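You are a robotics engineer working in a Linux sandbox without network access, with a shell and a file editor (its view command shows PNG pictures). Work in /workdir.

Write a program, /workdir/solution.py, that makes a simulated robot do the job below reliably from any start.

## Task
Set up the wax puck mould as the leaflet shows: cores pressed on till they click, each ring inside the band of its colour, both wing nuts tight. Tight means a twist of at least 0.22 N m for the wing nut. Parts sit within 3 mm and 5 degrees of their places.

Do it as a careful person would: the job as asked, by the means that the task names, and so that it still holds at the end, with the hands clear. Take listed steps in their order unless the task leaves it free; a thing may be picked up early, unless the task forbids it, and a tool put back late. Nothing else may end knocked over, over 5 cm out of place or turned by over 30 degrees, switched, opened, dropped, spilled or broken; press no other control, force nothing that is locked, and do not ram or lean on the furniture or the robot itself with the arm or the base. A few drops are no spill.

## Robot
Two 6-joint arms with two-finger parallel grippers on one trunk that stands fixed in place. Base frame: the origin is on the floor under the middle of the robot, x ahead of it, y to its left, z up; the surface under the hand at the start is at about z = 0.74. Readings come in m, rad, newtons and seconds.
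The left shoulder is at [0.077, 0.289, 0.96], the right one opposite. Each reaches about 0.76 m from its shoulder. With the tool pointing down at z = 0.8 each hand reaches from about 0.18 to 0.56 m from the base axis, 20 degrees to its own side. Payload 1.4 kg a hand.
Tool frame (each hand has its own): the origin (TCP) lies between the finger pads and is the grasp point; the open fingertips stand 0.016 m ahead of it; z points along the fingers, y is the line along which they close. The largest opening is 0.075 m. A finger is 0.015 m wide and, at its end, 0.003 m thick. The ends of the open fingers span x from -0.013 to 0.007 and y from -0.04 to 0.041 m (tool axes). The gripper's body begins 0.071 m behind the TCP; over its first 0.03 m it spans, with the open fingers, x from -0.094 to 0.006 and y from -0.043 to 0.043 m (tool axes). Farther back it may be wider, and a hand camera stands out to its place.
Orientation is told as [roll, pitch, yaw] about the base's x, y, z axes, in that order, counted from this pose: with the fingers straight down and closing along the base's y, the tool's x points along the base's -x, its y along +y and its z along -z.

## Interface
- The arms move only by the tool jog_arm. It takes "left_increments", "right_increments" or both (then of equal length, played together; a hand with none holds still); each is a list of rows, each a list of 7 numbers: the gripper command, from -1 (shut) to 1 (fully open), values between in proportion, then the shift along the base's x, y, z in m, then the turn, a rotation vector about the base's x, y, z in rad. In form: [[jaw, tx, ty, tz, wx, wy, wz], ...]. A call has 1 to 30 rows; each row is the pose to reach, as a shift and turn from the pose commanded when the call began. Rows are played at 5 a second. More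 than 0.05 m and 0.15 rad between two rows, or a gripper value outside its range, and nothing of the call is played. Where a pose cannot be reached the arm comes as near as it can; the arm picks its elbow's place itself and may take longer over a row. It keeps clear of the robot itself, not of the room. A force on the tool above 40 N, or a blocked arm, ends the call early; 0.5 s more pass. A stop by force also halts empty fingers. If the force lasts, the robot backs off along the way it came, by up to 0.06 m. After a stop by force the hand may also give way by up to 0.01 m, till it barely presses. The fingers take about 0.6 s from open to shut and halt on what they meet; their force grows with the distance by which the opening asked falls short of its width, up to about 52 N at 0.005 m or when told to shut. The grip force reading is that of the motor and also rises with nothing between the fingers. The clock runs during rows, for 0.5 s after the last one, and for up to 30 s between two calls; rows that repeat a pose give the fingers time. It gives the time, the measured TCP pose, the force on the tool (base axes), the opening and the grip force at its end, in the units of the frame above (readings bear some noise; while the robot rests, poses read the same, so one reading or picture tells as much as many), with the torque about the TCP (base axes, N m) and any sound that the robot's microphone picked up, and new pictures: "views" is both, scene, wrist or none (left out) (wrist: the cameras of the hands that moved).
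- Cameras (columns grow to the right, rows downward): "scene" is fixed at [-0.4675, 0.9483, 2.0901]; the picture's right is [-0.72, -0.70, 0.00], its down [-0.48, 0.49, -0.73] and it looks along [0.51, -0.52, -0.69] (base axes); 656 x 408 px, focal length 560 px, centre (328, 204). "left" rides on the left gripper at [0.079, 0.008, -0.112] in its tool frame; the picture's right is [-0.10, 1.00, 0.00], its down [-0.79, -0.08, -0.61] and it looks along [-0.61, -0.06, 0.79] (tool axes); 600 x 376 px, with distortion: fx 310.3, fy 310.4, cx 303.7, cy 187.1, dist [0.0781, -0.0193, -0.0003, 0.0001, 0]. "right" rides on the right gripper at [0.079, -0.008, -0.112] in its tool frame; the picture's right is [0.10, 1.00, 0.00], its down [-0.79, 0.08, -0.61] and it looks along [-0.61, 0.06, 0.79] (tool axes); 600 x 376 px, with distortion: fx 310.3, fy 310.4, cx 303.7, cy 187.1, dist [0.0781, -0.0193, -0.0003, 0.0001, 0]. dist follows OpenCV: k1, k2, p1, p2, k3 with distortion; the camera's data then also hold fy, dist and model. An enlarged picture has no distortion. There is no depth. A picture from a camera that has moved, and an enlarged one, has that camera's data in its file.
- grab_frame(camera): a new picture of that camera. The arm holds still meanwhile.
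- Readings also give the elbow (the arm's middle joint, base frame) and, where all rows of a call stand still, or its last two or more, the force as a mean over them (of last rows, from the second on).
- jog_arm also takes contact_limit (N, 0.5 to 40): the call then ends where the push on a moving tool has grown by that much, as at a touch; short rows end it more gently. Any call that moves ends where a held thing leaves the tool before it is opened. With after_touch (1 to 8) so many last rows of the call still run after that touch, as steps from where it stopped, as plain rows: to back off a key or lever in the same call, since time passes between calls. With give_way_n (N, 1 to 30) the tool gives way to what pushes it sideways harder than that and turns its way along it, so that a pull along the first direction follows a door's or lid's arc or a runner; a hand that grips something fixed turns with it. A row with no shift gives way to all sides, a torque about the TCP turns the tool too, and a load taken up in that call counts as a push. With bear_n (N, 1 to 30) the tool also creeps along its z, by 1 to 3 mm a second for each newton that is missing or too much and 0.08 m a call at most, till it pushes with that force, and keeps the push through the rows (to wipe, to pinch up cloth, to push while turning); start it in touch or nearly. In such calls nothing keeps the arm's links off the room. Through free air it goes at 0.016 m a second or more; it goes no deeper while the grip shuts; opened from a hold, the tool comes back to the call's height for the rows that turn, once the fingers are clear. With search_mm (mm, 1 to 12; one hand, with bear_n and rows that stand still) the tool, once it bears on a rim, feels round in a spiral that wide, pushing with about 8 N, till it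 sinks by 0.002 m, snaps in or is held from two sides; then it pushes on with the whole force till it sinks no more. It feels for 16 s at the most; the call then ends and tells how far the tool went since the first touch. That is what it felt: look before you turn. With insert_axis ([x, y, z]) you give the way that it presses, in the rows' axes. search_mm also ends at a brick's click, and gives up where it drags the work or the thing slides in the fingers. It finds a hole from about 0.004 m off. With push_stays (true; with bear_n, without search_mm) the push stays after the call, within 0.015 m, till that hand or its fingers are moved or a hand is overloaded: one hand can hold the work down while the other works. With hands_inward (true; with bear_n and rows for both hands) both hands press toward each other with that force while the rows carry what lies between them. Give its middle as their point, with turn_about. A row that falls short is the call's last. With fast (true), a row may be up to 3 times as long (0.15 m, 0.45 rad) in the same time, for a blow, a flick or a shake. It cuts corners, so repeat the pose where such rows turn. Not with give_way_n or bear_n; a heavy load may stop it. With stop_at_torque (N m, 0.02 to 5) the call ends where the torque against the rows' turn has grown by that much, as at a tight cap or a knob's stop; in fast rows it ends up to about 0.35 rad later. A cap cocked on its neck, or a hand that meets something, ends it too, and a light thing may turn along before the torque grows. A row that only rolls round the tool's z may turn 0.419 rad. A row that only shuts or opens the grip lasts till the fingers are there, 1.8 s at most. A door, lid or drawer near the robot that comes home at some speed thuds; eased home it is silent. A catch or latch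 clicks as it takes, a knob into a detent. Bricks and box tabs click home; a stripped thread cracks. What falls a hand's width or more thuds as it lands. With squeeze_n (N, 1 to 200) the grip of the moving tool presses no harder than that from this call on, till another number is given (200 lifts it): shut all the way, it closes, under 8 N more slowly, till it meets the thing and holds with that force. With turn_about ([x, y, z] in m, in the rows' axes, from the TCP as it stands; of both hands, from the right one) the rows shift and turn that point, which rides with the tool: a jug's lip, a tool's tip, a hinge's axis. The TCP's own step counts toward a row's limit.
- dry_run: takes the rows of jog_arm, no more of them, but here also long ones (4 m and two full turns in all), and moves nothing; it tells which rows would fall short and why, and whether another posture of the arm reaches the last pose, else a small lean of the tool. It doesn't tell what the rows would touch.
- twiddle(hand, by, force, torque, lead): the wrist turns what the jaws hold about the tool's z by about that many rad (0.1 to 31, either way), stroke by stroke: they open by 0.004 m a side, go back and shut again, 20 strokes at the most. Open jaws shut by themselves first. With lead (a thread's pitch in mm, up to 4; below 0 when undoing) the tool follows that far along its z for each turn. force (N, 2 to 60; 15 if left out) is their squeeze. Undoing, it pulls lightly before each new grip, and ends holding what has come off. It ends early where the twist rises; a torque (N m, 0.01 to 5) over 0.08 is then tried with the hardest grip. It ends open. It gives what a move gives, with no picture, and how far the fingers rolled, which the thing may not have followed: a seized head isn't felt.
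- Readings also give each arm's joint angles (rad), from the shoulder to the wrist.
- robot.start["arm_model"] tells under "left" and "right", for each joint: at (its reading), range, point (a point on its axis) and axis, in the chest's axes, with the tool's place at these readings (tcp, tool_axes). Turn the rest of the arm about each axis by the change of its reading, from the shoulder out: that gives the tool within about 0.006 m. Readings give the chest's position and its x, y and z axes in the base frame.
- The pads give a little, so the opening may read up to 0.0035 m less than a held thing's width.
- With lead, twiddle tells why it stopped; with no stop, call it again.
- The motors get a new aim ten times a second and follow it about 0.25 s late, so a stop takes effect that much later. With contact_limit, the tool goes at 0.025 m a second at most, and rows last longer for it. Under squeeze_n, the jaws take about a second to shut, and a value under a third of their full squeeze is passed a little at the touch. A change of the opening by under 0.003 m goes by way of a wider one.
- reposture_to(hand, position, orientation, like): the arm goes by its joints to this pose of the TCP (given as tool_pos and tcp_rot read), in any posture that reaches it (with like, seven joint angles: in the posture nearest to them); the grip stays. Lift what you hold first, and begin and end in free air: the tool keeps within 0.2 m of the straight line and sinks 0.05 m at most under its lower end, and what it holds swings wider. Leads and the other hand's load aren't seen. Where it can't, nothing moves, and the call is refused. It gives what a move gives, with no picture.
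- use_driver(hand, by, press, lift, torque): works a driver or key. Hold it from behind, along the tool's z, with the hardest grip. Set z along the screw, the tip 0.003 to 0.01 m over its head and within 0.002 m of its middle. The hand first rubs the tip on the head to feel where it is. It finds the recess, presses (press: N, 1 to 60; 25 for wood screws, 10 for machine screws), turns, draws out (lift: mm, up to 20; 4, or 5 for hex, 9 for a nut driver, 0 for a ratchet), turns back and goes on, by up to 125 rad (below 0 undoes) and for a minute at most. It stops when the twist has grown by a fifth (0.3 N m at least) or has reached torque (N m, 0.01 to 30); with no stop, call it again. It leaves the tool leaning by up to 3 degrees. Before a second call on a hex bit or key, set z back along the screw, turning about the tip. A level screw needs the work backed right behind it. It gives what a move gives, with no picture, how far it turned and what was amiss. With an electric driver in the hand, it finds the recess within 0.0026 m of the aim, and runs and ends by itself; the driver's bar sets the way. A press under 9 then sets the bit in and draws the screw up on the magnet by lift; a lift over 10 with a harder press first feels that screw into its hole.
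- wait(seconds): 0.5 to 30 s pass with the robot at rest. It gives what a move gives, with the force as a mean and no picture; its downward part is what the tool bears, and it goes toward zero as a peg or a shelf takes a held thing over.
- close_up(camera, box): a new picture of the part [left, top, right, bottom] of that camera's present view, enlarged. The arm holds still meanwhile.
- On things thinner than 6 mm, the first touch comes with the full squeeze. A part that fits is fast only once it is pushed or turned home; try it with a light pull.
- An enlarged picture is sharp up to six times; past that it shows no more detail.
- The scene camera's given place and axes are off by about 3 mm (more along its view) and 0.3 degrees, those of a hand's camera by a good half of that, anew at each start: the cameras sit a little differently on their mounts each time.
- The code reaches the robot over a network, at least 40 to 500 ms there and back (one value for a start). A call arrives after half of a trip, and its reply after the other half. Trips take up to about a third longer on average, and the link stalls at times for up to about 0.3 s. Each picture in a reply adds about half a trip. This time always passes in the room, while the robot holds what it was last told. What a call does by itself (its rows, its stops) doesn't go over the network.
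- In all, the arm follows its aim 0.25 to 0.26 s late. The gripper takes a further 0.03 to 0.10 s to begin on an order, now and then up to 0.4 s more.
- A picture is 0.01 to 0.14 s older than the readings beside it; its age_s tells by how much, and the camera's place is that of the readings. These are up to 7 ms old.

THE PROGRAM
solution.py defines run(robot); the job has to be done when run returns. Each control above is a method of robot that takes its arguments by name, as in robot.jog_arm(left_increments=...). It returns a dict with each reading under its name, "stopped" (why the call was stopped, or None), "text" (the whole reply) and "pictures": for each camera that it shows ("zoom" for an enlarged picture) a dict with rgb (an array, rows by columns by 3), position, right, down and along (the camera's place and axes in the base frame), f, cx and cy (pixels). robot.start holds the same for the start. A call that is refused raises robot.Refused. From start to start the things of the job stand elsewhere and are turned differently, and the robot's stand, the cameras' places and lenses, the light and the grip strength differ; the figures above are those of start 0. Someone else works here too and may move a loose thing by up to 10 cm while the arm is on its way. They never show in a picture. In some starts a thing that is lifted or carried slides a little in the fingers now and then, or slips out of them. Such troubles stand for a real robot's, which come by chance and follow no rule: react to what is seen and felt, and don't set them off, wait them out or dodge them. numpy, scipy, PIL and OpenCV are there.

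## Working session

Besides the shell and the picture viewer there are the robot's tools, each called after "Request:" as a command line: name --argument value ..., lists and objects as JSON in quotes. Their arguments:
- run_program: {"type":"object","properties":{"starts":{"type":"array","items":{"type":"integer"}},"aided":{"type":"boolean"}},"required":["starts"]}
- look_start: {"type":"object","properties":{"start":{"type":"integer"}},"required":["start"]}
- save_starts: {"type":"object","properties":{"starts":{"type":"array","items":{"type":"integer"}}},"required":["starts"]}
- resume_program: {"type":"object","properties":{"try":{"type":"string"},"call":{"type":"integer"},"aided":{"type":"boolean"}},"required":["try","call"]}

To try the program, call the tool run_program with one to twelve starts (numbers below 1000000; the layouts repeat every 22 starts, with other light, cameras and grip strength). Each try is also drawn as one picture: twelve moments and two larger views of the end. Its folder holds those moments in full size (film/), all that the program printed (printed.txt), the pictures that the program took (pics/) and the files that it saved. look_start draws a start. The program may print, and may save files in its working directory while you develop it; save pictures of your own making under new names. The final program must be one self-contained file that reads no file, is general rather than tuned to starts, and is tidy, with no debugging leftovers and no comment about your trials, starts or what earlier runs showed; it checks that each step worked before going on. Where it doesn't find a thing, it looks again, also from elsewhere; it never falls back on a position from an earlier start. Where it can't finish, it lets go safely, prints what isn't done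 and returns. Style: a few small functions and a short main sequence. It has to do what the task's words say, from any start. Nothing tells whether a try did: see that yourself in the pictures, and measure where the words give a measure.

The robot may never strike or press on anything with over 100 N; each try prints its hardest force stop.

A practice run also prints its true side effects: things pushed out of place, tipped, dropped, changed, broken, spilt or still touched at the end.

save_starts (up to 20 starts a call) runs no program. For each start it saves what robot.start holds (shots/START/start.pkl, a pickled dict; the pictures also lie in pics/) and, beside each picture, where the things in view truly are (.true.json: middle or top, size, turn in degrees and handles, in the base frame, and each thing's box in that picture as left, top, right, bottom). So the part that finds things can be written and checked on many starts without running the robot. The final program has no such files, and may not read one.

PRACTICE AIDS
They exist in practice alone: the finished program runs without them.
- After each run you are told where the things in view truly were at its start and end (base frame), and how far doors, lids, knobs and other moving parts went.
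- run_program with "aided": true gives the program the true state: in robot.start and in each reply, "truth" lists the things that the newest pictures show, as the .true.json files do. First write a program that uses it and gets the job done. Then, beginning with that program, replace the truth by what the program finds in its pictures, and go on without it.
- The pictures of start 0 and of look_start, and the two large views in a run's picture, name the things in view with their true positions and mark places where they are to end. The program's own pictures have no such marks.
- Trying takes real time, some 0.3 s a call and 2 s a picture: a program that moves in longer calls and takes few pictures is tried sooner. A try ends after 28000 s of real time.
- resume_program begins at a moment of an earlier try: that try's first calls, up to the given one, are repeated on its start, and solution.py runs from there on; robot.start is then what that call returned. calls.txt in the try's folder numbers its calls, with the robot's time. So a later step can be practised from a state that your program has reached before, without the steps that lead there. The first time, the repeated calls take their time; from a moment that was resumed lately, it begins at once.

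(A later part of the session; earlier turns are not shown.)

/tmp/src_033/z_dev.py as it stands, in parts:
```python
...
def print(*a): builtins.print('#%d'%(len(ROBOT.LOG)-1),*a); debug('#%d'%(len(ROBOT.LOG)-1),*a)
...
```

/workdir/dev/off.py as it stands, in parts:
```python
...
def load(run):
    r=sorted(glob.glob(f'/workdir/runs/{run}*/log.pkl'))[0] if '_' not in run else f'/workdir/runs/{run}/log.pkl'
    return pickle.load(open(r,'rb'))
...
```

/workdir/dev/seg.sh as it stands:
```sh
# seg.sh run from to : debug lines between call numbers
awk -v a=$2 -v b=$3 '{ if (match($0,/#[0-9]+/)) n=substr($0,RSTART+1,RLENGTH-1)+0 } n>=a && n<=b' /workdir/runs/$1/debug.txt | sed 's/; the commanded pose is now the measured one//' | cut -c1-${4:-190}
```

```bash
cd /workdir/dev; python3 - <<'E'
from off import *
L=load('035_start13'); seen={}
for k,(n,kw,d) in enumerate(L):
    for t in d.get('truth') or []:
        if 'core' in t['name']:
            v=(tuple(np.round(t['centre'],2)),t['tilt']>20)
            if seen.get(t['name'],(0,))[0]!=v: print(k,t['name'],t['centre'],t['tilt'],'last seen',seen.get(t['name'],(0,0))[1])
            seen[t['name']]=(v,k)
E
sh seg.sh 035_start13 55 124 150 | tail -22
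```

```text
0 mould core [0.419, -0.452, 0.76] 0 last seen 0
0 mould core [0.405, -0.302, 0.76] 0 last seen 0
0 mould core [0.518, -0.505, 0.76] 0 last seen 0
0 mould core [0.424, -0.373, 0.76] 0 last seen 0
1 mould core [0.419, -0.452, 0.76] 0 last seen 0
1 mould core [0.405, -0.302, 0.76] 0 last seen 1
1 mould core [0.518, -0.505, 0.76] 0 last seen 1
1 mould core [0.424, -0.373, 0.76] 0 last seen 1
2 mould core [0.419, -0.452, 0.76] 0 last seen 1
2 mould core [0.405, -0.302, 0.76] 0 last seen 2
2 mould core [0.518, -0.505, 0.76] 0 last seen 2
2 mould core [0.424, -0.373, 0.76] 0 last seen 2
3 mould core [0.419, -0.452, 0.76] 0 last seen 2
3 mould core [0.405, -0.302, 0.76] 0 last seen 3
3 mould core [0.518, -0.505, 0.76] 0 last seen 3
3 mould core [0.424, -0.373, 0.76] 0 last seen 3
4 mould core [0.419, -0.452, 0.76] 0 last seen 3
4 mould core [0.405, -0.302, 0.76] 0 last seen 4
4 mould core [0.518, -0.505, 0.76] 0 last seen 4
4 mould core [0.424, -0.373, 0.76] 0 last seen 4
5 mould core [0.419, -0.452, 0.76] 0 last seen 4
5 mould core [0.405, -0.302, 0.76] 0 last seen 5
5 mould core [0.518, -0.505, 0.76] 0 last seen 5
5 mould core [0.424, -0.373, 0.76] 0 last seen 5
6 mould core [0.419, -0.452, 0.76] 0 last seen 5
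6 mould core [0.405, -0.302, 0.76] 0 last seen 6
6 mould core [0.518, -0.505, 0.76] 0 last seen 6
6 mould core [0.424, -0.373, 0.76] 0 last seen 6
7 mould core [0.419, -0.452, 0.76] 0 last seen 6
7 mould core [0.405, -0.302, 0.76] 0 last seen 7
7 mould core [0.518, -0.505, 0.76] 0 last seen 7
7 mould core [0.424, -0.373, 0.76] 0 last seen 7
8 mould core [0.419, -0.452, 0.76] 0 last seen 7
8 mould core [0.405, -0.302, 0.76] 0 last seen 8
8 mould core [0.518, -0.505, 0.76] 0 last seen 8
8 mould core [0.424, -0.373, 0.76] 0 last seen 8
9 mould core [0.419, -0.452, 0.76] 0 last seen 8
9 mould core [0.405, -0.302, 0.76] 0 last seen 9
9 mould core [0.518, -0.505, 0.76] 0 last seen 9
9 mould core [0.424, -0.373, 0.76] 0 last seen 9
10 mould core [0.419, -0.452, 0.76] 0 last seen 9
10 mould core [0.405, -0.302, 0.76] 0 last seen 10
10 mould core [0.518, -0.505, 0.76] 0 last seen 10
10 mould core [0.424, -0.373, 0.76] 0 last seen 10
11 mould core [0.419, -0.452, 0.76] 0 last seen 10
11 mould core [0.405, -0.302, 0.76] 0 last seen 11
11 mould core [0.518, -0.505, 0.76] 0 last seen 11
11 mould core [0.424, -0.373, 0.76] 0 last seen 11
12 mould core [0.419, -0.452, 0.76] 0 last seen 11
12 mould core [0.405, -0.302, 0.76] 0 last seen 12
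12 mould core [0.518, -0.505, 0.76] 0 last seen 12
12 mould core [0.424, -0.373, 0.76] 0 last seen 12
13 mould core [0.419, -0.452, 0.76] 0 last seen 12
13 mould core [0.405, -0.302, 0.76] 0 last seen 13
13 mould core [0.518, -0.505, 0.76] 0 last seen 13
13 mould core [0.424, -0.373, 0.76] 0 last seen 13
14 mould core [0.419, -0.452, 0.76] 0 last seen 13
14 mould core [0.405, -0.302, 0.76] 0 last seen 14
14 mould core [0.518, -0.505, 0.76] 0 last seen 14
14 mould core [0.424, -0.373, 0.76] 0 last seen 14
15 mould core [0.419, -0.452, 0.76] 0 last seen 14
15 mould core [0.405, -0.302, 0.76] 0 last seen 15
15 mould core [0.518, -0.505, 0.76] 0 last seen 15
15 mould core [0.424, -0.373, 0.76] 0 last seen 15
16 mould core [0.419, -0.452, 0.76] 0 last seen 15
16 mould core [0.405, -0.302, 0.76] 0 last seen 16
16 mould core [0.518, -0.505, 0.76] 0 last seen 16
16 mould core [0.424, -0.373, 0.76] 0 last seen 16
17 mould core [0.419, -0.452, 0.76] 0 last seen 16
17 mould core [0.405, -0.302, 0.76] 0 last seen 17
17 mould core [0.518, -0.505, 0.76] 0 last seen 17
17 mould core [0.424, -0.373, 0.76] 0 last seen 17
18 mould core [0.419, -0.452, 0.76] 0 last seen 17
18 mould core [0.405, -0.302, 0.76] 0 last seen 18
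18 mould core [0.518, -0.505, 0.76] 0 last seen 18
18 mould core [0.424, -0.373, 0.76] 0 last seen 18
19 mould core [0.419, -0.452, 0.76] 0 last seen 18
19 mould core [0.405, -0.302, 0.76] 0 last seen 19
19 mould core [0.518, -0.505, 0.76] 0 last seen 19
19 mould core [0.424, -0.373, 0.76] 0 last seen 19
20 mould core [0.419, -0.452, 0.76] 0 last seen 19
20 mould core [0.405, -0.302, 0.76] 0 last seen 20
20 mould core [0.518, -0.505, 0.76] 0 last seen 20
20 mould core [0.424, -0.373, 0.76] 0 last seen 20
21 mould core [0.419, -0.452, 0.76] 0 last seen 20
21 mould core [0.405, -0.302, 0.76] 0 last seen 21
21 mould core [0.518, -0.505, 0.76] 0 last seen 21
21 mould core [0.424, -0.373, 0.76] 0 last seen 21
22 mould core [0.419, -0.452, 0.76] 0 last seen 21
22 mould core [0.405, -0.302, 0.76] 0 last seen 22
22 mould core [0.518, -0.505, 0.76] 0 last seen 22
22 mould core [0.424, -0.373, 0.76] 0 last seen 22
23 mould core [0.419, -0.452, 0.76] 0 last seen 22
23 mould core [0.405, -0.302, 0.76] 0 last seen 23
23 mould core [0.518, -0.505, 0.76] 0 last seen 23
23 mould core [0.424, -0.373, 0.76] 0 last seen 23
24 mould core [0.419, -0.452, 0.76] 0 last seen 23
24 mould core [0.405, -0.302, 0.76] 0 last seen 24
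24 mould core [0.518, -0.505, 0.76] 0 last seen 24
24 mould core [0.424, -0.373, 0.76] 0 last seen 24
25 mould core [0.419, -0.452, 0.76] 0 last seen 24
25 mould core [0.405, -0.302, 0.76] 0 last seen 25
25 mould core [0.518, -0.505, 0.76] 0 last seen 25
25 mould core [0.424, -0.373, 0.76] 0 last seen 25
26 mould core [0.419, -0.452, 0.76] 0 last seen 25
26 mould core [0.405, -0.302, 0.76] 0 last seen 26
26 mould core [0.518, -0.505, 0.76] 0 last seen 26
26 mould core [0.424, -0.373, 0.76] 0 last seen 26
27 mould core [0.419, -0.452, 0.76] 0 last seen 26
27 mould core [0.405, -0.302, 0.76] 0 last seen 27
27 mould core [0.518, -0.505, 0.76] 0 last seen 27
27 mould core [0.424, -0.373, 0.76] 0 last seen 27
28 mould core [0.419, -0.452, 0.76] 0 last seen 27
28 mould core [0.405, -0.302, 0.76] 0 last seen 28
28 mould core [0.518, -0.505, 0.76] 0 last seen 28
28 mould core [0.424, -0.373, 0.76] 0 last seen 28
29 mould core [0.419, -0.452, 0.76] 0 last seen 28
29 mould core [0.405, -0.302, 0.76] 0 last seen 29
29 mould core [0.518, -0.505, 0.76] 0 last seen 29
29 mould core [0.424, -0.373, 0.76] 0 last seen 29
30 mould core [0.419, -0.452, 0.76] 0 last seen 29
30 mould core [0.405, -0.302, 0.76] 0 last seen 30
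30 mould core [0.518, -0.505, 0.76] 0 last seen 30
30 mould core [0.424, -0.373, 0.76] 0 last seen 30
31 mould core [0.419, -0.452, 0.76] 0 last seen 30
31 mould core [0.405, -0.302, 0.76] 0 last seen 31
31 mould core [0.518, -0.505, 0.76] 0 last seen 31
31 mould core [0.424, -0.373, 0.76] 0 last seen 31
32 mould core [0.419, -0.452, 0.76] 0 last seen 31
32 mould core [0.405, -0.302, 0.76] 0 last seen 32
32 mould core [0.518, -0.505, 0.76] 0 last seen 32
32 mould core [0.424, -0.373, 0.76] 0 last seen 32
33 mould core [0.419, -0.452, 0.76] 0 last seen 32
33 mould core [0.405, -0.302, 0.76] 0 last seen 33
33 mould core [0.518, -0.505, 0.76] 0 last seen 33
33 mould core [0.424, -0.373, 0.76] 0 last seen 33
34 mould core [0.419, -0.452, 0.76] 0 last seen 33
34 mould core [0.405, -0.302, 0.76] 0 last seen 34
34 mould core [0.518, -0.505, 0.76] 0 last seen 34
34 mould core [0.424, -0.373, 0.76] 0 last seen 34
35 mould core [0.419, -0.452, 0.76] 0 last seen 34
35 mould core [0.405, -0.302, 0.76] 0 last seen 35
35 mould core [0.518, -0.505, 0.76] 0 last seen 35
35 mould core [0.424, -0.373, 0.76] 0 last seen 35
36 mould core [0.419, -0.452, 0.76] 0 last seen 35
36 mould core [0.405, -0.302, 0.76] 0 last seen 36
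36 mould core [0.518, -0.505, 0.76] 0 last seen 36
36 mould core [0.424, -0.373, 0.76] 0 last seen 36
37 mould core [0.419, -0.452, 0.76] 0 last seen 36
37 mould core [0.405, -0.302, 0.76] 0 last seen 37
37 mould core [0.518, -0.505, 0.76] 0 last seen 37
37 mould core [0.424, -0.373, 0.76] 0 last seen 37
38 mould core [0.419, -0.452, 0.76] 0 last seen 37
38 mould core [0.405, -0.302, 0.76] 0 last seen 38
38 mould core [0.518, -0.505, 0.76] 0 last seen 38
38 mould core [0.424, -0.373, 0.76] 0 last seen 38
39 mould core [0.419, -0.452, 0.76] 0 last seen 38
39 mould core [0.405, -0.302, 0.76] 0 last seen 39
39 mould core [0.518, -0.505, 0.76] 0 last seen 39
39 mould core [0.424, -0.373, 0.76] 0 last seen 39
40 mould core [0.419, -0.452, 0.76] 0 last seen 39
40 mould core [0.405, -0.302, 0.76] 0 last seen 40
40 mould core [0.518, -0.505, 0.76] 0 last seen 40
40 mould core [0.424, -0.373, 0.76] 0 last seen 40
41 mould core [0.419, -0.452, 0.76] 0 last seen 40
41 mould core [0.405, -0.302, 0.76] 0 last seen 41
41 mould core [0.518, -0.505, 0.76] 0 last seen 41
41 mould core [0.424, -0.373, 0.76] 0 last seen 41
42 mould core [0.419, -0.452, 0.76] 0 last seen 41
42 mould core [0.405, -0.302, 0.76] 0 last seen 42
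42 mould core [0.518, -0.505, 0.76] 0 last seen 42
42 mould core [0.424, -0.373, 0.76] 0 last seen 42
43 mould core [0.419, -0.452, 0.76] 0 last seen 42
43 mould core [0.405, -0.302, 0.76] 0 last seen 43
43 mould core [0.518, -0.505, 0.76] 0 last seen 43
43 mould core [0.424, -0.373, 0.76] 0 last seen 43
44 mould core [0.419, -0.452, 0.76] 0 last seen 43
44 mould core [0.405, -0.302, 0.76] 0 last seen 44
44 mould core [0.518, -0.505, 0.76] 0 last seen 44
44 mould core [0.424, -0.373, 0.76] 0 last seen 44
45 mould core [0.419, -0.452, 0.76] 0 last seen 44
45 mould core [0.405, -0.302, 0.76] 0 last seen 45
45 mould core [0.518, -0.505, 0.76] 0 last seen 45
45 mould core [0.424, -0.373, 0.76] 0 last seen 45
46 mould core [0.419, -0.452, 0.76] 0 last seen 45
46 mould core [0.405, -0.302, 0.76] 0 last seen 46
46 mould core [0.518, -0.505, 0.76] 0 last seen 46
46 mould core [0.424, -0.373, 0.76] 0 last seen 46
47 mould core [0.419, -0.452, 0.76] 0 last seen 46
47 mould core [0.405, -0.302, 0.76] 0 last seen 47
47 mould core [0.518, -0.505, 0.76] 0 last seen 47
47 mould core [0.424, -0.373, 0.76] 0 last seen 47
48 mould core [0.419, -0.452, 0.76] 0 last seen 47
48 mould core [0.405, -0.302, 0.76] 0 last seen 48
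48 mould core [0.518, -0.505, 0.76] 0 last seen 48
48 mould core [0.424, -0.373, 0.76] 0 last seen 48
49 mould core [0.419, -0.452, 0.76] 0 last seen 48
49 mould core [0.405, -0.302, 0.76] 0 last seen 49
49 mould core [0.518, -0.505, 0.76] 0 last seen 49
49 mould core [0.424, -0.373, 0.76] 0 last seen 49
50 mould core [0.419, -0.452, 0.76] 0 last seen 49
50 mould core [0.405, -0.302, 0.76] 0 last seen 50
50 mould core [0.518, -0.505, 0.76] 0 last seen 50
50 mould core [0.424, -0.373, 0.76] 0 last seen 50
51 mould core [0.419, -0.452, 0.76] 0 last seen 50
51 mould core [0.405, -0.302, 0.76] 0 last seen 51
51 mould core [0.518, -0.505, 0.76] 0 last seen 51
51 mould core [0.424, -0.373, 0.76] 0 last seen 51
52 mould core [0.419, -0.452, 0.76] 0 last seen 51
52 mould core [0.405, -0.302, 0.76] 0 last seen 52
52 mould core [0.518, -0.505, 0.76] 0 last seen 52
52 mould core [0.424, -0.373, 0.76] 0 last seen 52
53 mould core [0.419, -0.452, 0.76] 0 last seen 52
53 mould core [0.405, -0.302, 0.76] 0 last seen 53
53 mould core [0.518, -0.505, 0.76] 0 last seen 53
53 mould core [0.424, -0.373, 0.76] 0 last seen 53
54 mould core [0.419, -0.452, 0.76] 0 last seen 53
54 mould core [0.405, -0.302, 0.76] 0 last seen 54
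54 mould core [0.518, -0.505, 0.76] 0 last seen 54
54 mould core [0.424, -0.373, 0.76] 0 last seen 54
55 mould core [0.419, -0.452, 0.76] 0 last seen 54
55 mould core [0.405, -0.302, 0.76] 0 last seen 55
55 mould core [0.518, -0.505, 0.76] 0 last seen 55
55 mould core [0.424, -0.373, 0.76] 0 last seen 55
56 mould core [0.419, -0.452, 0.76] 0 last seen 55
56 mould core [0.405, -0.302, 0.76] 0 last seen 56
56 mould core [0.518, -0.505, 0.76] 0 last seen 56
56 mould core [0.424, -0.373, 0.76] 0 last seen 56
57 mould core [0.419, -0.452, 0.76] 0 last seen 56
57 mould core [0.405, -0.302, 0.76] 0 last seen 57
57 mould core [0.518, -0.505, 0.76] 0 last seen 57
57 mould core [0.424, -0.373, 0.76] 0 last seen 57
58 mould core [0.419, -0.452, 0.76] 0 last seen 57
58 mould core [0.405, -0.302, 0.76] 0 last seen 58
58 mould core [0.518, -0.505, 0.76] 0 last seen 58
58 mould core [0.424, -0.373, 0.76] 0 last seen 58
59 mould core [0.419, -0.452, 0.76] 0 last seen 58
59 mould core [0.405, -0.302, 0.76] 0 last seen 59
59 mould core [0.518, -0.505, 0.76] 0 last seen 59
59 mould core [0.424, -0.373, 0.76] 0 last seen 59
60 mould core [0.419, -0.452, 0.76] 0 last seen 59
60 mould core [0.405, -0.302, 0.76] 0 last seen 60
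60 mould core [0.518, -0.505, 0.76] 0 last seen 60
60 mould core [0.424, -0.373, 0.76] 0 last seen 60
61 mould core [0.419, -0.452, 0.76] 0 last seen 60
61 mould core [0.405, -0.302, 0.76] 0 last seen 61
61 mould core [0.518, -0.505, 0.76] 0 last seen 61
61 mould core [0.424, -0.373, 0.76] 0 last seen 61
62 mould core [0.419, -0.452, 0.76] 0 last seen 61
62 mould core [0.405, -0.302, 0.76] 0 last seen 62
62 mould core [0.518, -0.505, 0.76] 0 last seen 62
62 mould core [0.424, -0.373, 0.76] 0 last seen 62
63 mould core [0.419, -0.452, 0.76] 0 last seen 62
63 mould core [0.405, -0.302, 0.76] 0 last seen 63
63 mould core [0.518, -0.505, 0.76] 0 last seen 63
63 mould core [0.424, -0.373, 0.76] 0 last seen 63
64 mould core [0.419, -0.452, 0.76] 0 last seen 63
64 mould core [0.405, -0.302, 0.76] 0 last seen 64
64 mould core [0.518, -0.505, 0.76] 0 last seen 64
64 mould core [0.424, -0.373, 0.76] 0 last seen 64
65 mould core [0.419, -0.452, 0.76] 0 last seen 64
65 mould core [0.405, -0.302, 0.76] 0 last seen 65
65 mould core [0.518, -0.505, 0.76] 0 last seen 65
65 mould core [0.424, -0.373, 0.76] 0 last seen 65
66 mould core [0.419, -0.452, 0.76] 0 last seen 65
66 mould core [0.405, -0.302, 0.76] 0 last seen 66
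66 mould core [0.518, -0.505, 0.76] 0 last seen 66
66 mould core [0.424, -0.373, 0.76] 0 last seen 66
67 mould core [0.419, -0.452, 0.76] 0 last seen 66
67 mould core [0.405, -0.302, 0.76] 0 last seen 67
67 mould core [0.518, -0.505, 0.76] 0 last seen 67
67 mould core [0.424, -0.373, 0.76] 0 last seen 67
68 mould core [0.419, -0.452, 0.76] 0 last seen 67
68 mould core [0.405, -0.302, 0.76] 0 last seen 68
68 mould core [0.518, -0.505, 0.76] 0 last seen 68
68 mould core [0.424, -0.373, 0.76] 0 last seen 68
69 mould core [0.419, -0.452, 0.76] 0 last seen 68
69 mould core [0.405, -0.302, 0.76] 0 last seen 69
69 mould core [0.518, -0.505, 0.76] 0 last seen 69
69 mould core [0.424, -0.373, 0.76] 0 last seen 69
70 mould core [0.419, -0.452, 0.76] 0 last seen 69
70 mould core [0.405, -0.302, 0.76] 0 last seen 70
70 mould core [0.518, -0.505, 0.76] 0 last seen 70
70 mould core [0.424, -0.373, 0.76] 0 last seen 70
71 mould core [0.419, -0.452, 0.76] 0 last seen 70
71 mould core [0.405, -0.302, 0.76] 0 last seen 71
71 mould core [0.518, -0.505, 0.76] 0 last seen 71
71 mould core [0.424, -0.373, 0.76] 0 last seen 71
72 mould core [0.419, -0.452, 0.76] 0 last seen 71
72 mould core [0.405, -0.302, 0.76] 0 last seen 72
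72 mould core [0.518, -0.505, 0.76] 0 last seen 72
72 mould core [0.424, -0.373, 0.76] 0 last seen 72
73 mould core [0.419, -0.452, 0.76] 0 last seen 72
73 mould core [0.405, -0.302, 0.76] 0 last seen 73
73 mould core [0.518, -0.505, 0.76] 0 last seen 73
73 mould core [0.424, -0.373, 0.76] 0 last seen 73
< truncated lines 297-541 >
...] 0 last seen 134
135 mould core [0.405, -0.302, 0.76] 0 last seen 135
135 mould core [0.518, -0.505, 0.76] 0 last seen 135
135 mould core [0.424, -0.373, 0.76] 0 last seen 135
136 mould core [0.419, -0.452, 0.76] 0 last seen 135
136 mould core [0.405, -0.302, 0.76] 0 last seen 136
136 mould core [0.518, -0.505, 0.76] 0 last seen 136
136 mould core [0.424, -0.373, 0.76] 0 last seen 136
137 mould core [0.419, -0.452, 0.76] 0 last seen 136
137 mould core [0.405, -0.302, 0.76] 0 last seen 137
137 mould core [0.518, -0.505, 0.76] 0 last seen 137
137 mould core [0.424, -0.373, 0.76] 0 last seen 137
138 mould core [0.419, -0.452, 0.76] 0 last seen 137
138 mould core [0.405, -0.302, 0.76] 0 last seen 138
138 mould core [0.518, -0.505, 0.76] 0 last seen 138
138 mould core [0.424, -0.373, 0.76] 0 last seen 138
139 mould core [0.419, -0.452, 0.76] 0 last seen 138
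139 mould core [0.405, -0.302, 0.76] 0 last seen 139
139 mould core [0.518, -0.505, 0.76] 0 last seen 139
139 mould core [0.424, -0.373, 0.76] 0 last seen 139
140 mould core [0.419, -0.452, 0.76] 0 last seen 139
140 mould core [0.405, -0.302, 0.76] 0 last seen 140
140 mould core [0.518, -0.505, 0.76] 0 last seen 140
140 mould core [0.424, -0.373, 0.76] 0 last seen 140
141 mould core [0.419, -0.452, 0.76] 0 last seen 140
141 mould core [0.405, -0.302, 0.76] 0 last seen 141
141 mould core [0.518, -0.505, 0.76] 0 last seen 141
141 mould core [0.424, -0.373, 0.76] 0 last seen 141
142 mould core [0.419, -0.452, 0.76] 0 last seen 141
142 mould core [0.405, -0.302, 0.76] 0 last seen 142
142 mould core [0.518, -0.505, 0.76] 0 last seen 142
142 mould core [0.424, -0.373, 0.76] 0 last seen 142
143 mould core [0.419, -0.452, 0.76] 0 last seen 142
143 mould core [0.405, -0.302, 0.76] 0 last seen 143
143 mould core [0.518, -0.505, 0.76] 0 last seen 143
143 mould core [0.424, -0.373, 0.76] 0 last seen 143
144 mould core [0.419, -0.452, 0.76] 0 last seen 143
144 mould core [0.405, -0.302, 0.76] 0 last seen 144
144 mould core [0.518, -0.505, 0.76] 0 last seen 144
144 mould core [0.424, -0.373, 0.76] 0 last seen 144
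145 mould core [0.419, -0.452, 0.76] 0 last seen 144
145 mould core [0.405, -0.302, 0.76] 0 last seen 145
145 mould core [0.518, -0.505, 0.76] 0 last seen 145
145 mould core [0.424, -0.373, 0.76] 0 last seen 145
146 mould core [0.419, -0.452, 0.76] 0 last seen 145
146 mould core [0.405, -0.302, 0.76] 0 last seen 146
146 mould core [0.518, -0.505, 0.76] 0 last seen 146
146 mould core [0.424, -0.373, 0.76] 0 last seen 146
147 mould core [0.419, -0.452, 0.76] 0 last seen 146
147 mould core [0.405, -0.302, 0.76] 0 last seen 147
147 mould core [0.518, -0.505, 0.76] 0 last seen 147
147 mould core [0.424, -0.373, 0.76] 0 last seen 147
148 mould core [0.419, -0.452, 0.76] 0 last seen 147
148 mould core [0.405, -0.302, 0.76] 0 last seen 148
148 mould core [0.518, -0.505, 0.76] 0 last seen 148
148 mould core [0.424, -0.373, 0.76] 0 last seen 148
149 mould core [0.419, -0.452, 0.76] 0 last seen 148
149 mould core [0.405, -0.302, 0.76] 0 last seen 149
149 mould core [0.518, -0.505, 0.76] 0 last seen 149
149 mould core [0.424, -0.373, 0.76] 0 last seen 149
150 mould core [0.419, -0.452, 0.76] 0 last seen 149
150 mould core [0.405, -0.302, 0.76] 0 last seen 150
150 mould core [0.518, -0.505, 0.76] 0 last seen 150
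150 mould core [0.424, -0.373, 0.76] 0 last seen 150
151 mould core [0.419, -0.452, 0.76] 0 last seen 150
151 mould core [0.405, -0.302, 0.76] 0 last seen 151
151 mould core [0.518, -0.505, 0.76] 0 last seen 151
151 mould core [0.424, -0.373, 0.76] 0 last seen 151
152 mould core [0.419, -0.452, 0.76] 0 last seen 151
152 mould core [0.405, -0.302, 0.76] 0 last seen 152
152 mould core [0.518, -0.505, 0.76] 0 last seen 152
152 mould core [0.424, -0.373, 0.76] 0 last seen 152
153 mould core [0.419, -0.452, 0.76] 0 last seen 152
153 mould core [0.405, -0.302, 0.76] 0 last seen 153
153 mould core [0.518, -0.505, 0.76] 0 last seen 153
153 mould core [0.424, -0.373, 0.76] 0 last seen 153
154 mould core [0.419, -0.452, 0.76] 0 last seen 153
154 mould core [0.405, -0.302, 0.76] 0 last seen 154
154 mould core [0.518, -0.505, 0.76] 0 last seen 154
154 mould core [0.424, -0.373, 0.76] 0 last seen 154
155 mould core [0.419, -0.452, 0.76] 0 last seen 154
155 mould core [0.405, -0.302, 0.76] 0 last seen 155
155 mould core [0.518, -0.505, 0.76] 0 last seen 155
155 mould core [0.424, -0.373, 0.76] 0 last seen 155
156 mould core [0.419, -0.452, 0.76] 0 last seen 155
156 mould core [0.405, -0.302, 0.76] 0 last seen 156
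156 mould core [0.518, -0.505, 0.76] 0 last seen 156
156 mould core [0.424, -0.373, 0.76] 0 last seen 156
157 mould core [0.419, -0.452, 0.76] 0 last seen 156
157 mould core [0.405, -0.302, 0.76] 0 last seen 157
157 mould core [0.518, -0.505, 0.76] 0 last seen 157
157 mould core [0.424, -0.373, 0.76] 0 last seen 157
158 mould core [0.419, -0.452, 0.76] 0 last seen 157
158 mould core [0.405, -0.302, 0.76] 0 last seen 158
158 mould core [0.518, -0.505, 0.76] 0 last seen 158
158 mould core [0.424, -0.373, 0.76] 0 last seen 158
159 mould core [0.419, -0.452, 0.76] 0 last seen 158
159 mould core [0.405, -0.302, 0.76] 0 last seen 159
159 mould core [0.518, -0.505, 0.76] 0 last seen 159
159 mould core [0.424, -0.373, 0.76] 0 last seen 159
160 mould core [0.419, -0.452, 0.76] 0 last seen 159
160 mould core [0.405, -0.302, 0.76] 0 last seen 160
160 mould core [0.518, -0.505, 0.76] 0 last seen 160
160 mould core [0.424, -0.373, 0.76] 0 last seen 160
161 mould core [0.419, -0.452, 0.76] 0 last seen 160
161 mould core [0.405, -0.302, 0.76] 0 last seen 161
161 mould core [0.518, -0.505, 0.76] 0 last seen 161
161 mould core [0.424, -0.373, 0.76] 0 last seen 161
162 mould core [0.419, -0.452, 0.76] 0 last seen 161
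162 mould core [0.405, -0.302, 0.76] 0 last seen 162
162 mould core [0.518, -0.505, 0.76] 0 last seen 162
162 mould core [0.424, -0.373, 0.76] 0 last seen 162
163 mould core [0.419, -0.452, 0.76] 0 last seen 162
163 mould core [0.405, -0.302, 0.76] 0 last seen 163
163 mould core [0.518, -0.505, 0.76] 0 last seen 163
163 mould core [0.424, -0.373, 0.76] 0 last seen 163
164 mould core [0.419, -0.452, 0.76] 0 last seen 163
164 mould core [0.405, -0.302, 0.76] 0 last seen 164
164 mould core [0.518, -0.505, 0.76] 0 last seen 164
164 mould core [0.424, -0.373, 0.76] 0 last seen 164
165 mould core [0.419, -0.452, 0.76] 0 last seen 164
165 mould core [0.405, -0.302, 0.76] 0 last seen 165
165 mould core [0.518, -0.505, 0.76] 0 last seen 165
165 mould core [0.424, -0.373, 0.76] 0 last seen 165
166 mould core [0.419, -0.452, 0.76] 0 last seen 165
166 mould core [0.405, -0.302, 0.76] 0 last seen 166
166 mould core [0.518, -0.505, 0.76] 0 last seen 166
166 mould core [0.424, -0.373, 0.76] 0 last seen 166
167 mould core [0.419, -0.452, 0.76] 0 last seen 166
167 mould core [0.405, -0.302, 0.76] 0 last seen 167
167 mould core [0.518, -0.505, 0.76] 0 last seen 167
167 mould core [0.424, -0.373, 0.76] 0 last seen 167
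168 mould core [0.419, -0.452, 0.76] 0 last seen 167
168 mould core [0.405, -0.302, 0.76] 0 last seen 168
168 mould core [0.518, -0.505, 0.76] 0 last seen 168
168 mould core [0.424, -0.373, 0.76] 0 last seen 168
169 mould core [0.419, -0.452, 0.76] 0 last seen 168
169 mould core [0.405, -0.302, 0.76] 0 last seen 169
169 mould core [0.518, -0.505, 0.76] 0 last seen 169
169 mould core [0.424, -0.373, 0.76] 0 last seen 169
170 mould core [0.419, -0.452, 0.76] 0 last seen 169
170 mould core [0.405, -0.302, 0.76] 0 last seen 170
170 mould core [0.518, -0.505, 0.76] 0 last seen 170
170 mould core [0.424, -0.373, 0.76] 0 last seen 170
171 mould core [0.419, -0.452, 0.76] 0 last seen 170
171 mould core [0.405, -0.302, 0.76] 0 last seen 171
171 mould core [0.518, -0.505, 0.76] 0 last seen 171
171 mould core [0.424, -0.373, 0.76] 0 last seen 171
172 mould core [0.419, -0.452, 0.76] 0 last seen 171
172 mould core [0.405, -0.302, 0.76] 0 last seen 172
172 mould core [0.518, -0.505, 0.76] 0 last seen 172
172 mould core [0.424, -0.373, 0.76] 0 last seen 172
173 mould core [0.419, -0.452, 0.76] 0 last seen 172
173 mould core [0.405, -0.302, 0.76] 0 last seen 173
173 mould core [0.518, -0.505, 0.76] 0 last seen 173
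173 mould core [0.424, -0.373, 0.76] 0 last seen 173
174 mould core [0.419, -0.452, 0.76] 0 last seen 173
174 mould core [0.405, -0.302, 0.76] 0 last seen 174
174 mould core [0.518, -0.505, 0.76] 0 last seen 174
174 mould core [0.424, -0.373, 0.76] 0 last seen 174
175 mould core [0.419, -0.452, 0.76] 0 last seen 174
175 mould core [0.405, -0.302, 0.76] 0 last seen 175
175 mould core [0.518, -0.505, 0.76] 0 last seen 175
175 mould core [0.424, -0.373, 0.76] 0 last seen 175
176 mould core [0.419, -0.452, 0.76] 0 last seen 175
176 mould core [0.405, -0.302, 0.76] 0 last seen 176
176 mould core [0.518, -0.505, 0.76] 0 last seen 176
176 mould core [0.424, -0.373, 0.76] 0 last seen 176
177 mould core [0.419, -0.452, 0.76] 0 last seen 176
177 mould core [0.405, -0.302, 0.76] 0 last seen 177
177 mould core [0.518, -0.505, 0.76] 0 last seen 177
177 mould core [0.424, -0.373, 0.76] 0 last seen 177
178 mould core [0.419, -0.452, 0.76] 0 last seen 177
178 mould core [0.405, -0.302, 0.76] 0 last seen 178
178 mould core [0.518, -0.505, 0.76] 0 last seen 178
178 mould core [0.424, -0.373, 0.76] 0 last seen 178
179 mould core [0.419, -0.452, 0.76] 0 last seen 178
179 mould core [0.405, -0.302, 0.76] 0 last seen 179
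179 mould core [0.518, -0.505, 0.76] 0 last seen 179
179 mould core [0.424, -0.373, 0.76] 0 last seen 179
180 mould core [0.419, -0.452, 0.76] 0 last seen 179
180 mould core [0.405, -0.302, 0.76] 0 last seen 180
180 mould core [0.518, -0.505, 0.76] 0 last seen 180
180 mould core [0.424, -0.373, 0.76] 0 last seen 180
181 mould core [0.419, -0.452, 0.76] 0 last seen 180
181 mould core [0.405, -0.302, 0.76] 0 last seen 181
181 mould core [0.518, -0.505, 0.76] 0 last seen 181
181 mould core [0.424, -0.373, 0.76] 0 last seen 181
182 mould core [0.419, -0.452, 0.76] 0 last seen 181
182 mould core [0.405, -0.302, 0.76] 0 last seen 182
182 mould core [0.518, -0.505, 0.76] 0 last seen 182
182 mould core [0.424, -0.373, 0.76] 0 last seen 182
183 mould core [0.419, -0.452, 0.76] 0 last seen 182
183 mould core [0.405, -0.302, 0.76] 0 last seen 183
183 mould core [0.518, -0.505, 0.76] 0 last seen 183
183 mould core [0.424, -0.373, 0.76] 0 last seen 183
184 mould core [0.419, -0.452, 0.76] 0 last seen 183
184 mould core [0.405, -0.302, 0.76] 0 last seen 184
184 mould core [0.518, -0.505, 0.76] 0 last seen 184
184 mould core [0.424, -0.373, 0.76] 0 last seen 184
185 mould core [0.419, -0.452, 0.76] 0 last seen 184
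185 mould core [0.405, -0.302, 0.76] 0 last seen 185
185 mould core [0.518, -0.505, 0.76] 0 last seen 185
185 mould core [0.424, -0.373, 0.76] 0 last seen 185
186 mould core [0.419, -0.452, 0.76] 0 last seen 185
186 mould core [0.405, -0.302, 0.76] 0 last seen 186
186 mould core [0.518, -0.505, 0.76] 0 last seen 186
186 mould core [0.424, -0.373, 0.76] 0 last seen 186
187 mould core [0.419, -0.452, 0.76] 0 last seen 186
187 mould core [0.405, -0.302, 0.76] 0 last seen 187
187 mould core [0.518, -0.505, 0.76] 0 last seen 187
187 mould core [0.424, -0.373, 0.76] 0 last seen 187
188 mould core [0.419, -0.452, 0.76] 0 last seen 187
188 mould core [0.405, -0.302, 0.76] 0 last seen 188
188 mould core [0.518, -0.505, 0.76] 0 last seen 188
188 mould core [0.424, -0.373, 0.76] 0 last seen 188
189 mould core [0.419, -0.452, 0.76] 0 last seen 188
189 mould core [0.405, -0.302, 0.76] 0 last seen 189
189 mould core [0.518, -0.505, 0.76] 0 last seen 189
189 mould core [0.424, -0.373, 0.76] 0 last seen 189
190 mould core [0.419, -0.452, 0.76] 0 last seen 189
190 mould core [0.405, -0.302, 0.76] 0 last seen 190
190 mould core [0.518, -0.505, 0.76] 0 last seen 190
190 mould core [0.424, -0.373, 0.76] 0 last seen 190
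191 mould core [0.419, -0.452, 0.76] 0 last seen 190
191 mould core [0.405, -0.302, 0.76] 0 last seen 191
191 mould core [0.518, -0.505, 0.76] 0 last seen 191
191 mould core [0.424, -0.373, 0.76] 0 last seen 191
192 mould core [0.419, -0.452, 0.76] 0 last seen 191
192 mould core [0.405, -0.302, 0.76] 0 last seen 192
192 mould core [0.518, -0.505, 0.76] 0 last seen 192
192 mould core [0.424, -0.373, 0.76] 0 last seen 192
193 mould core [0.419, -0.452, 0.76] 0 last seen 192
193 mould core [0.405, -0.302, 0.76] 0 last seen 193
193 mould core [0.518, -0.505, 0.76] 0 last seen 193
193 mould core [0.424, -0.373, 0.76] 0 last seen 193
194 mould core [0.419, -0.452, 0.76] 0 last seen 193
194 mould core [0.405, -0.302, 0.76] 0 last seen 194
194 mould core [0.518, -0.505, 0.76] 0 last seen 194
194 mould core [0.424, -0.373, 0.76] 0 last seen 194
195 mould core [0.419, -0.452, 0.76] 0 last seen 194
195 mould core [0.405, -0.302, 0.76] 0 last seen 195
195 mould core [0.518, -0.505, 0.76] 0 last seen 195
195 mould core [0.424, -0.373, 0.76] 0 last seen 195
196 mould core [0.419, -0.452, 0.76] 0 last seen 195
196 mould core [0.405, -0.298, 0.761] 11 last seen 196
196 mould core [0.518, -0.505, 0.76] 0 last seen 196
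196 mould core [0.424, -0.373, 0.76] 0 last seen 196
197 mould core [0.419, -0.452, 0.76] 0 last seen 196
197 mould core [0.421, -0.308, 0.747] 92 last seen 197
197 mould core [0.518, -0.505, 0.76] 0 last seen 197
197 mould core [0.424, -0.373, 0.76] 0 last seen 197
198 mould core [0.419, -0.452, 0.76] 0 last seen 197
198 mould core [0.421, -0.308, 0.747] 92 last seen 198
198 mould core [0.518, -0.505, 0.76] 0 last seen 198
198 mould core [0.424, -0.373, 0.76] 0 last seen 198
199 mould core [0.419, -0.452, 0.76] 0 last seen 198
199 mould core [0.421, -0.308, 0.747] 92 last seen 199
199 mould core [0.518, -0.505, 0.76] 0 last seen 199
199 mould core [0.432, -0.395, 0.747] 92 last seen 199
200 mould core [0.419, -0.452, 0.76] 0 last seen 199
200 mould core [0.421, -0.308, 0.747] 92 last seen 200
200 mould core [0.518, -0.505, 0.76] 0 last seen 200
200 mould core [0.432, -0.395, 0.747] 92 last seen 200
201 mould core [0.419, -0.452, 0.76] 0 last seen 200
201 mould core [0.421, -0.308, 0.747] 92 last seen 201
201 mould core [0.518, -0.505, 0.76] 0 last seen 201
201 mould core [0.432, -0.395, 0.747] 92 last seen 201
  #57 see wing nut 0.85 [-0.6  1.   4.7 -7.3  9.2 17.6]
  #65 see wing nut 0.82 [-0.8  0.7  0.  -5.4  4.3  0.6]
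  grasp miss [ 1.672 -0.562  0.793]
  #70 see wing nut 0.77 [ 0.1 -0.   0.4 -3.7  3.   1.4]
  grasp miss [ 0.867 -1.881 -4.87 ]
  #75 see wing nut 0.81 [-0.3 -0.3 -0.3 -5.1  1.2 -1.1]
  grasp miss [ 1.836 -1.761  0.189]
  #77 see wing nut 0.57 [ -3.3  -2.5   0.5 -25.3  56.4 208.7]
  #85 see wing nut 0.80 [ -0.7   0.5   1.4 -20.5  -3.4  26.4]
  #90 see wing nut 0.75 [-0.4  0.1  0.6 -5.2  3.8 -5.1]
  grasp miss [ 1.036 -0.516  1.218]
  #92 see wing nut 0.76 [ -0.2  -1.    0.7 -13.  -14.9   6.4]
wing nut [(0.64, [0.268, 0.377, 0.741]), (0.37, [0.297, -0.395, 0.747], 1.54)]
plan leans [-36, 52] tilts 1.54 0.0
MOVE wing nut right None cost 11.3 lean 0.91 [ 0.297 -0.395  0.747] #124
```

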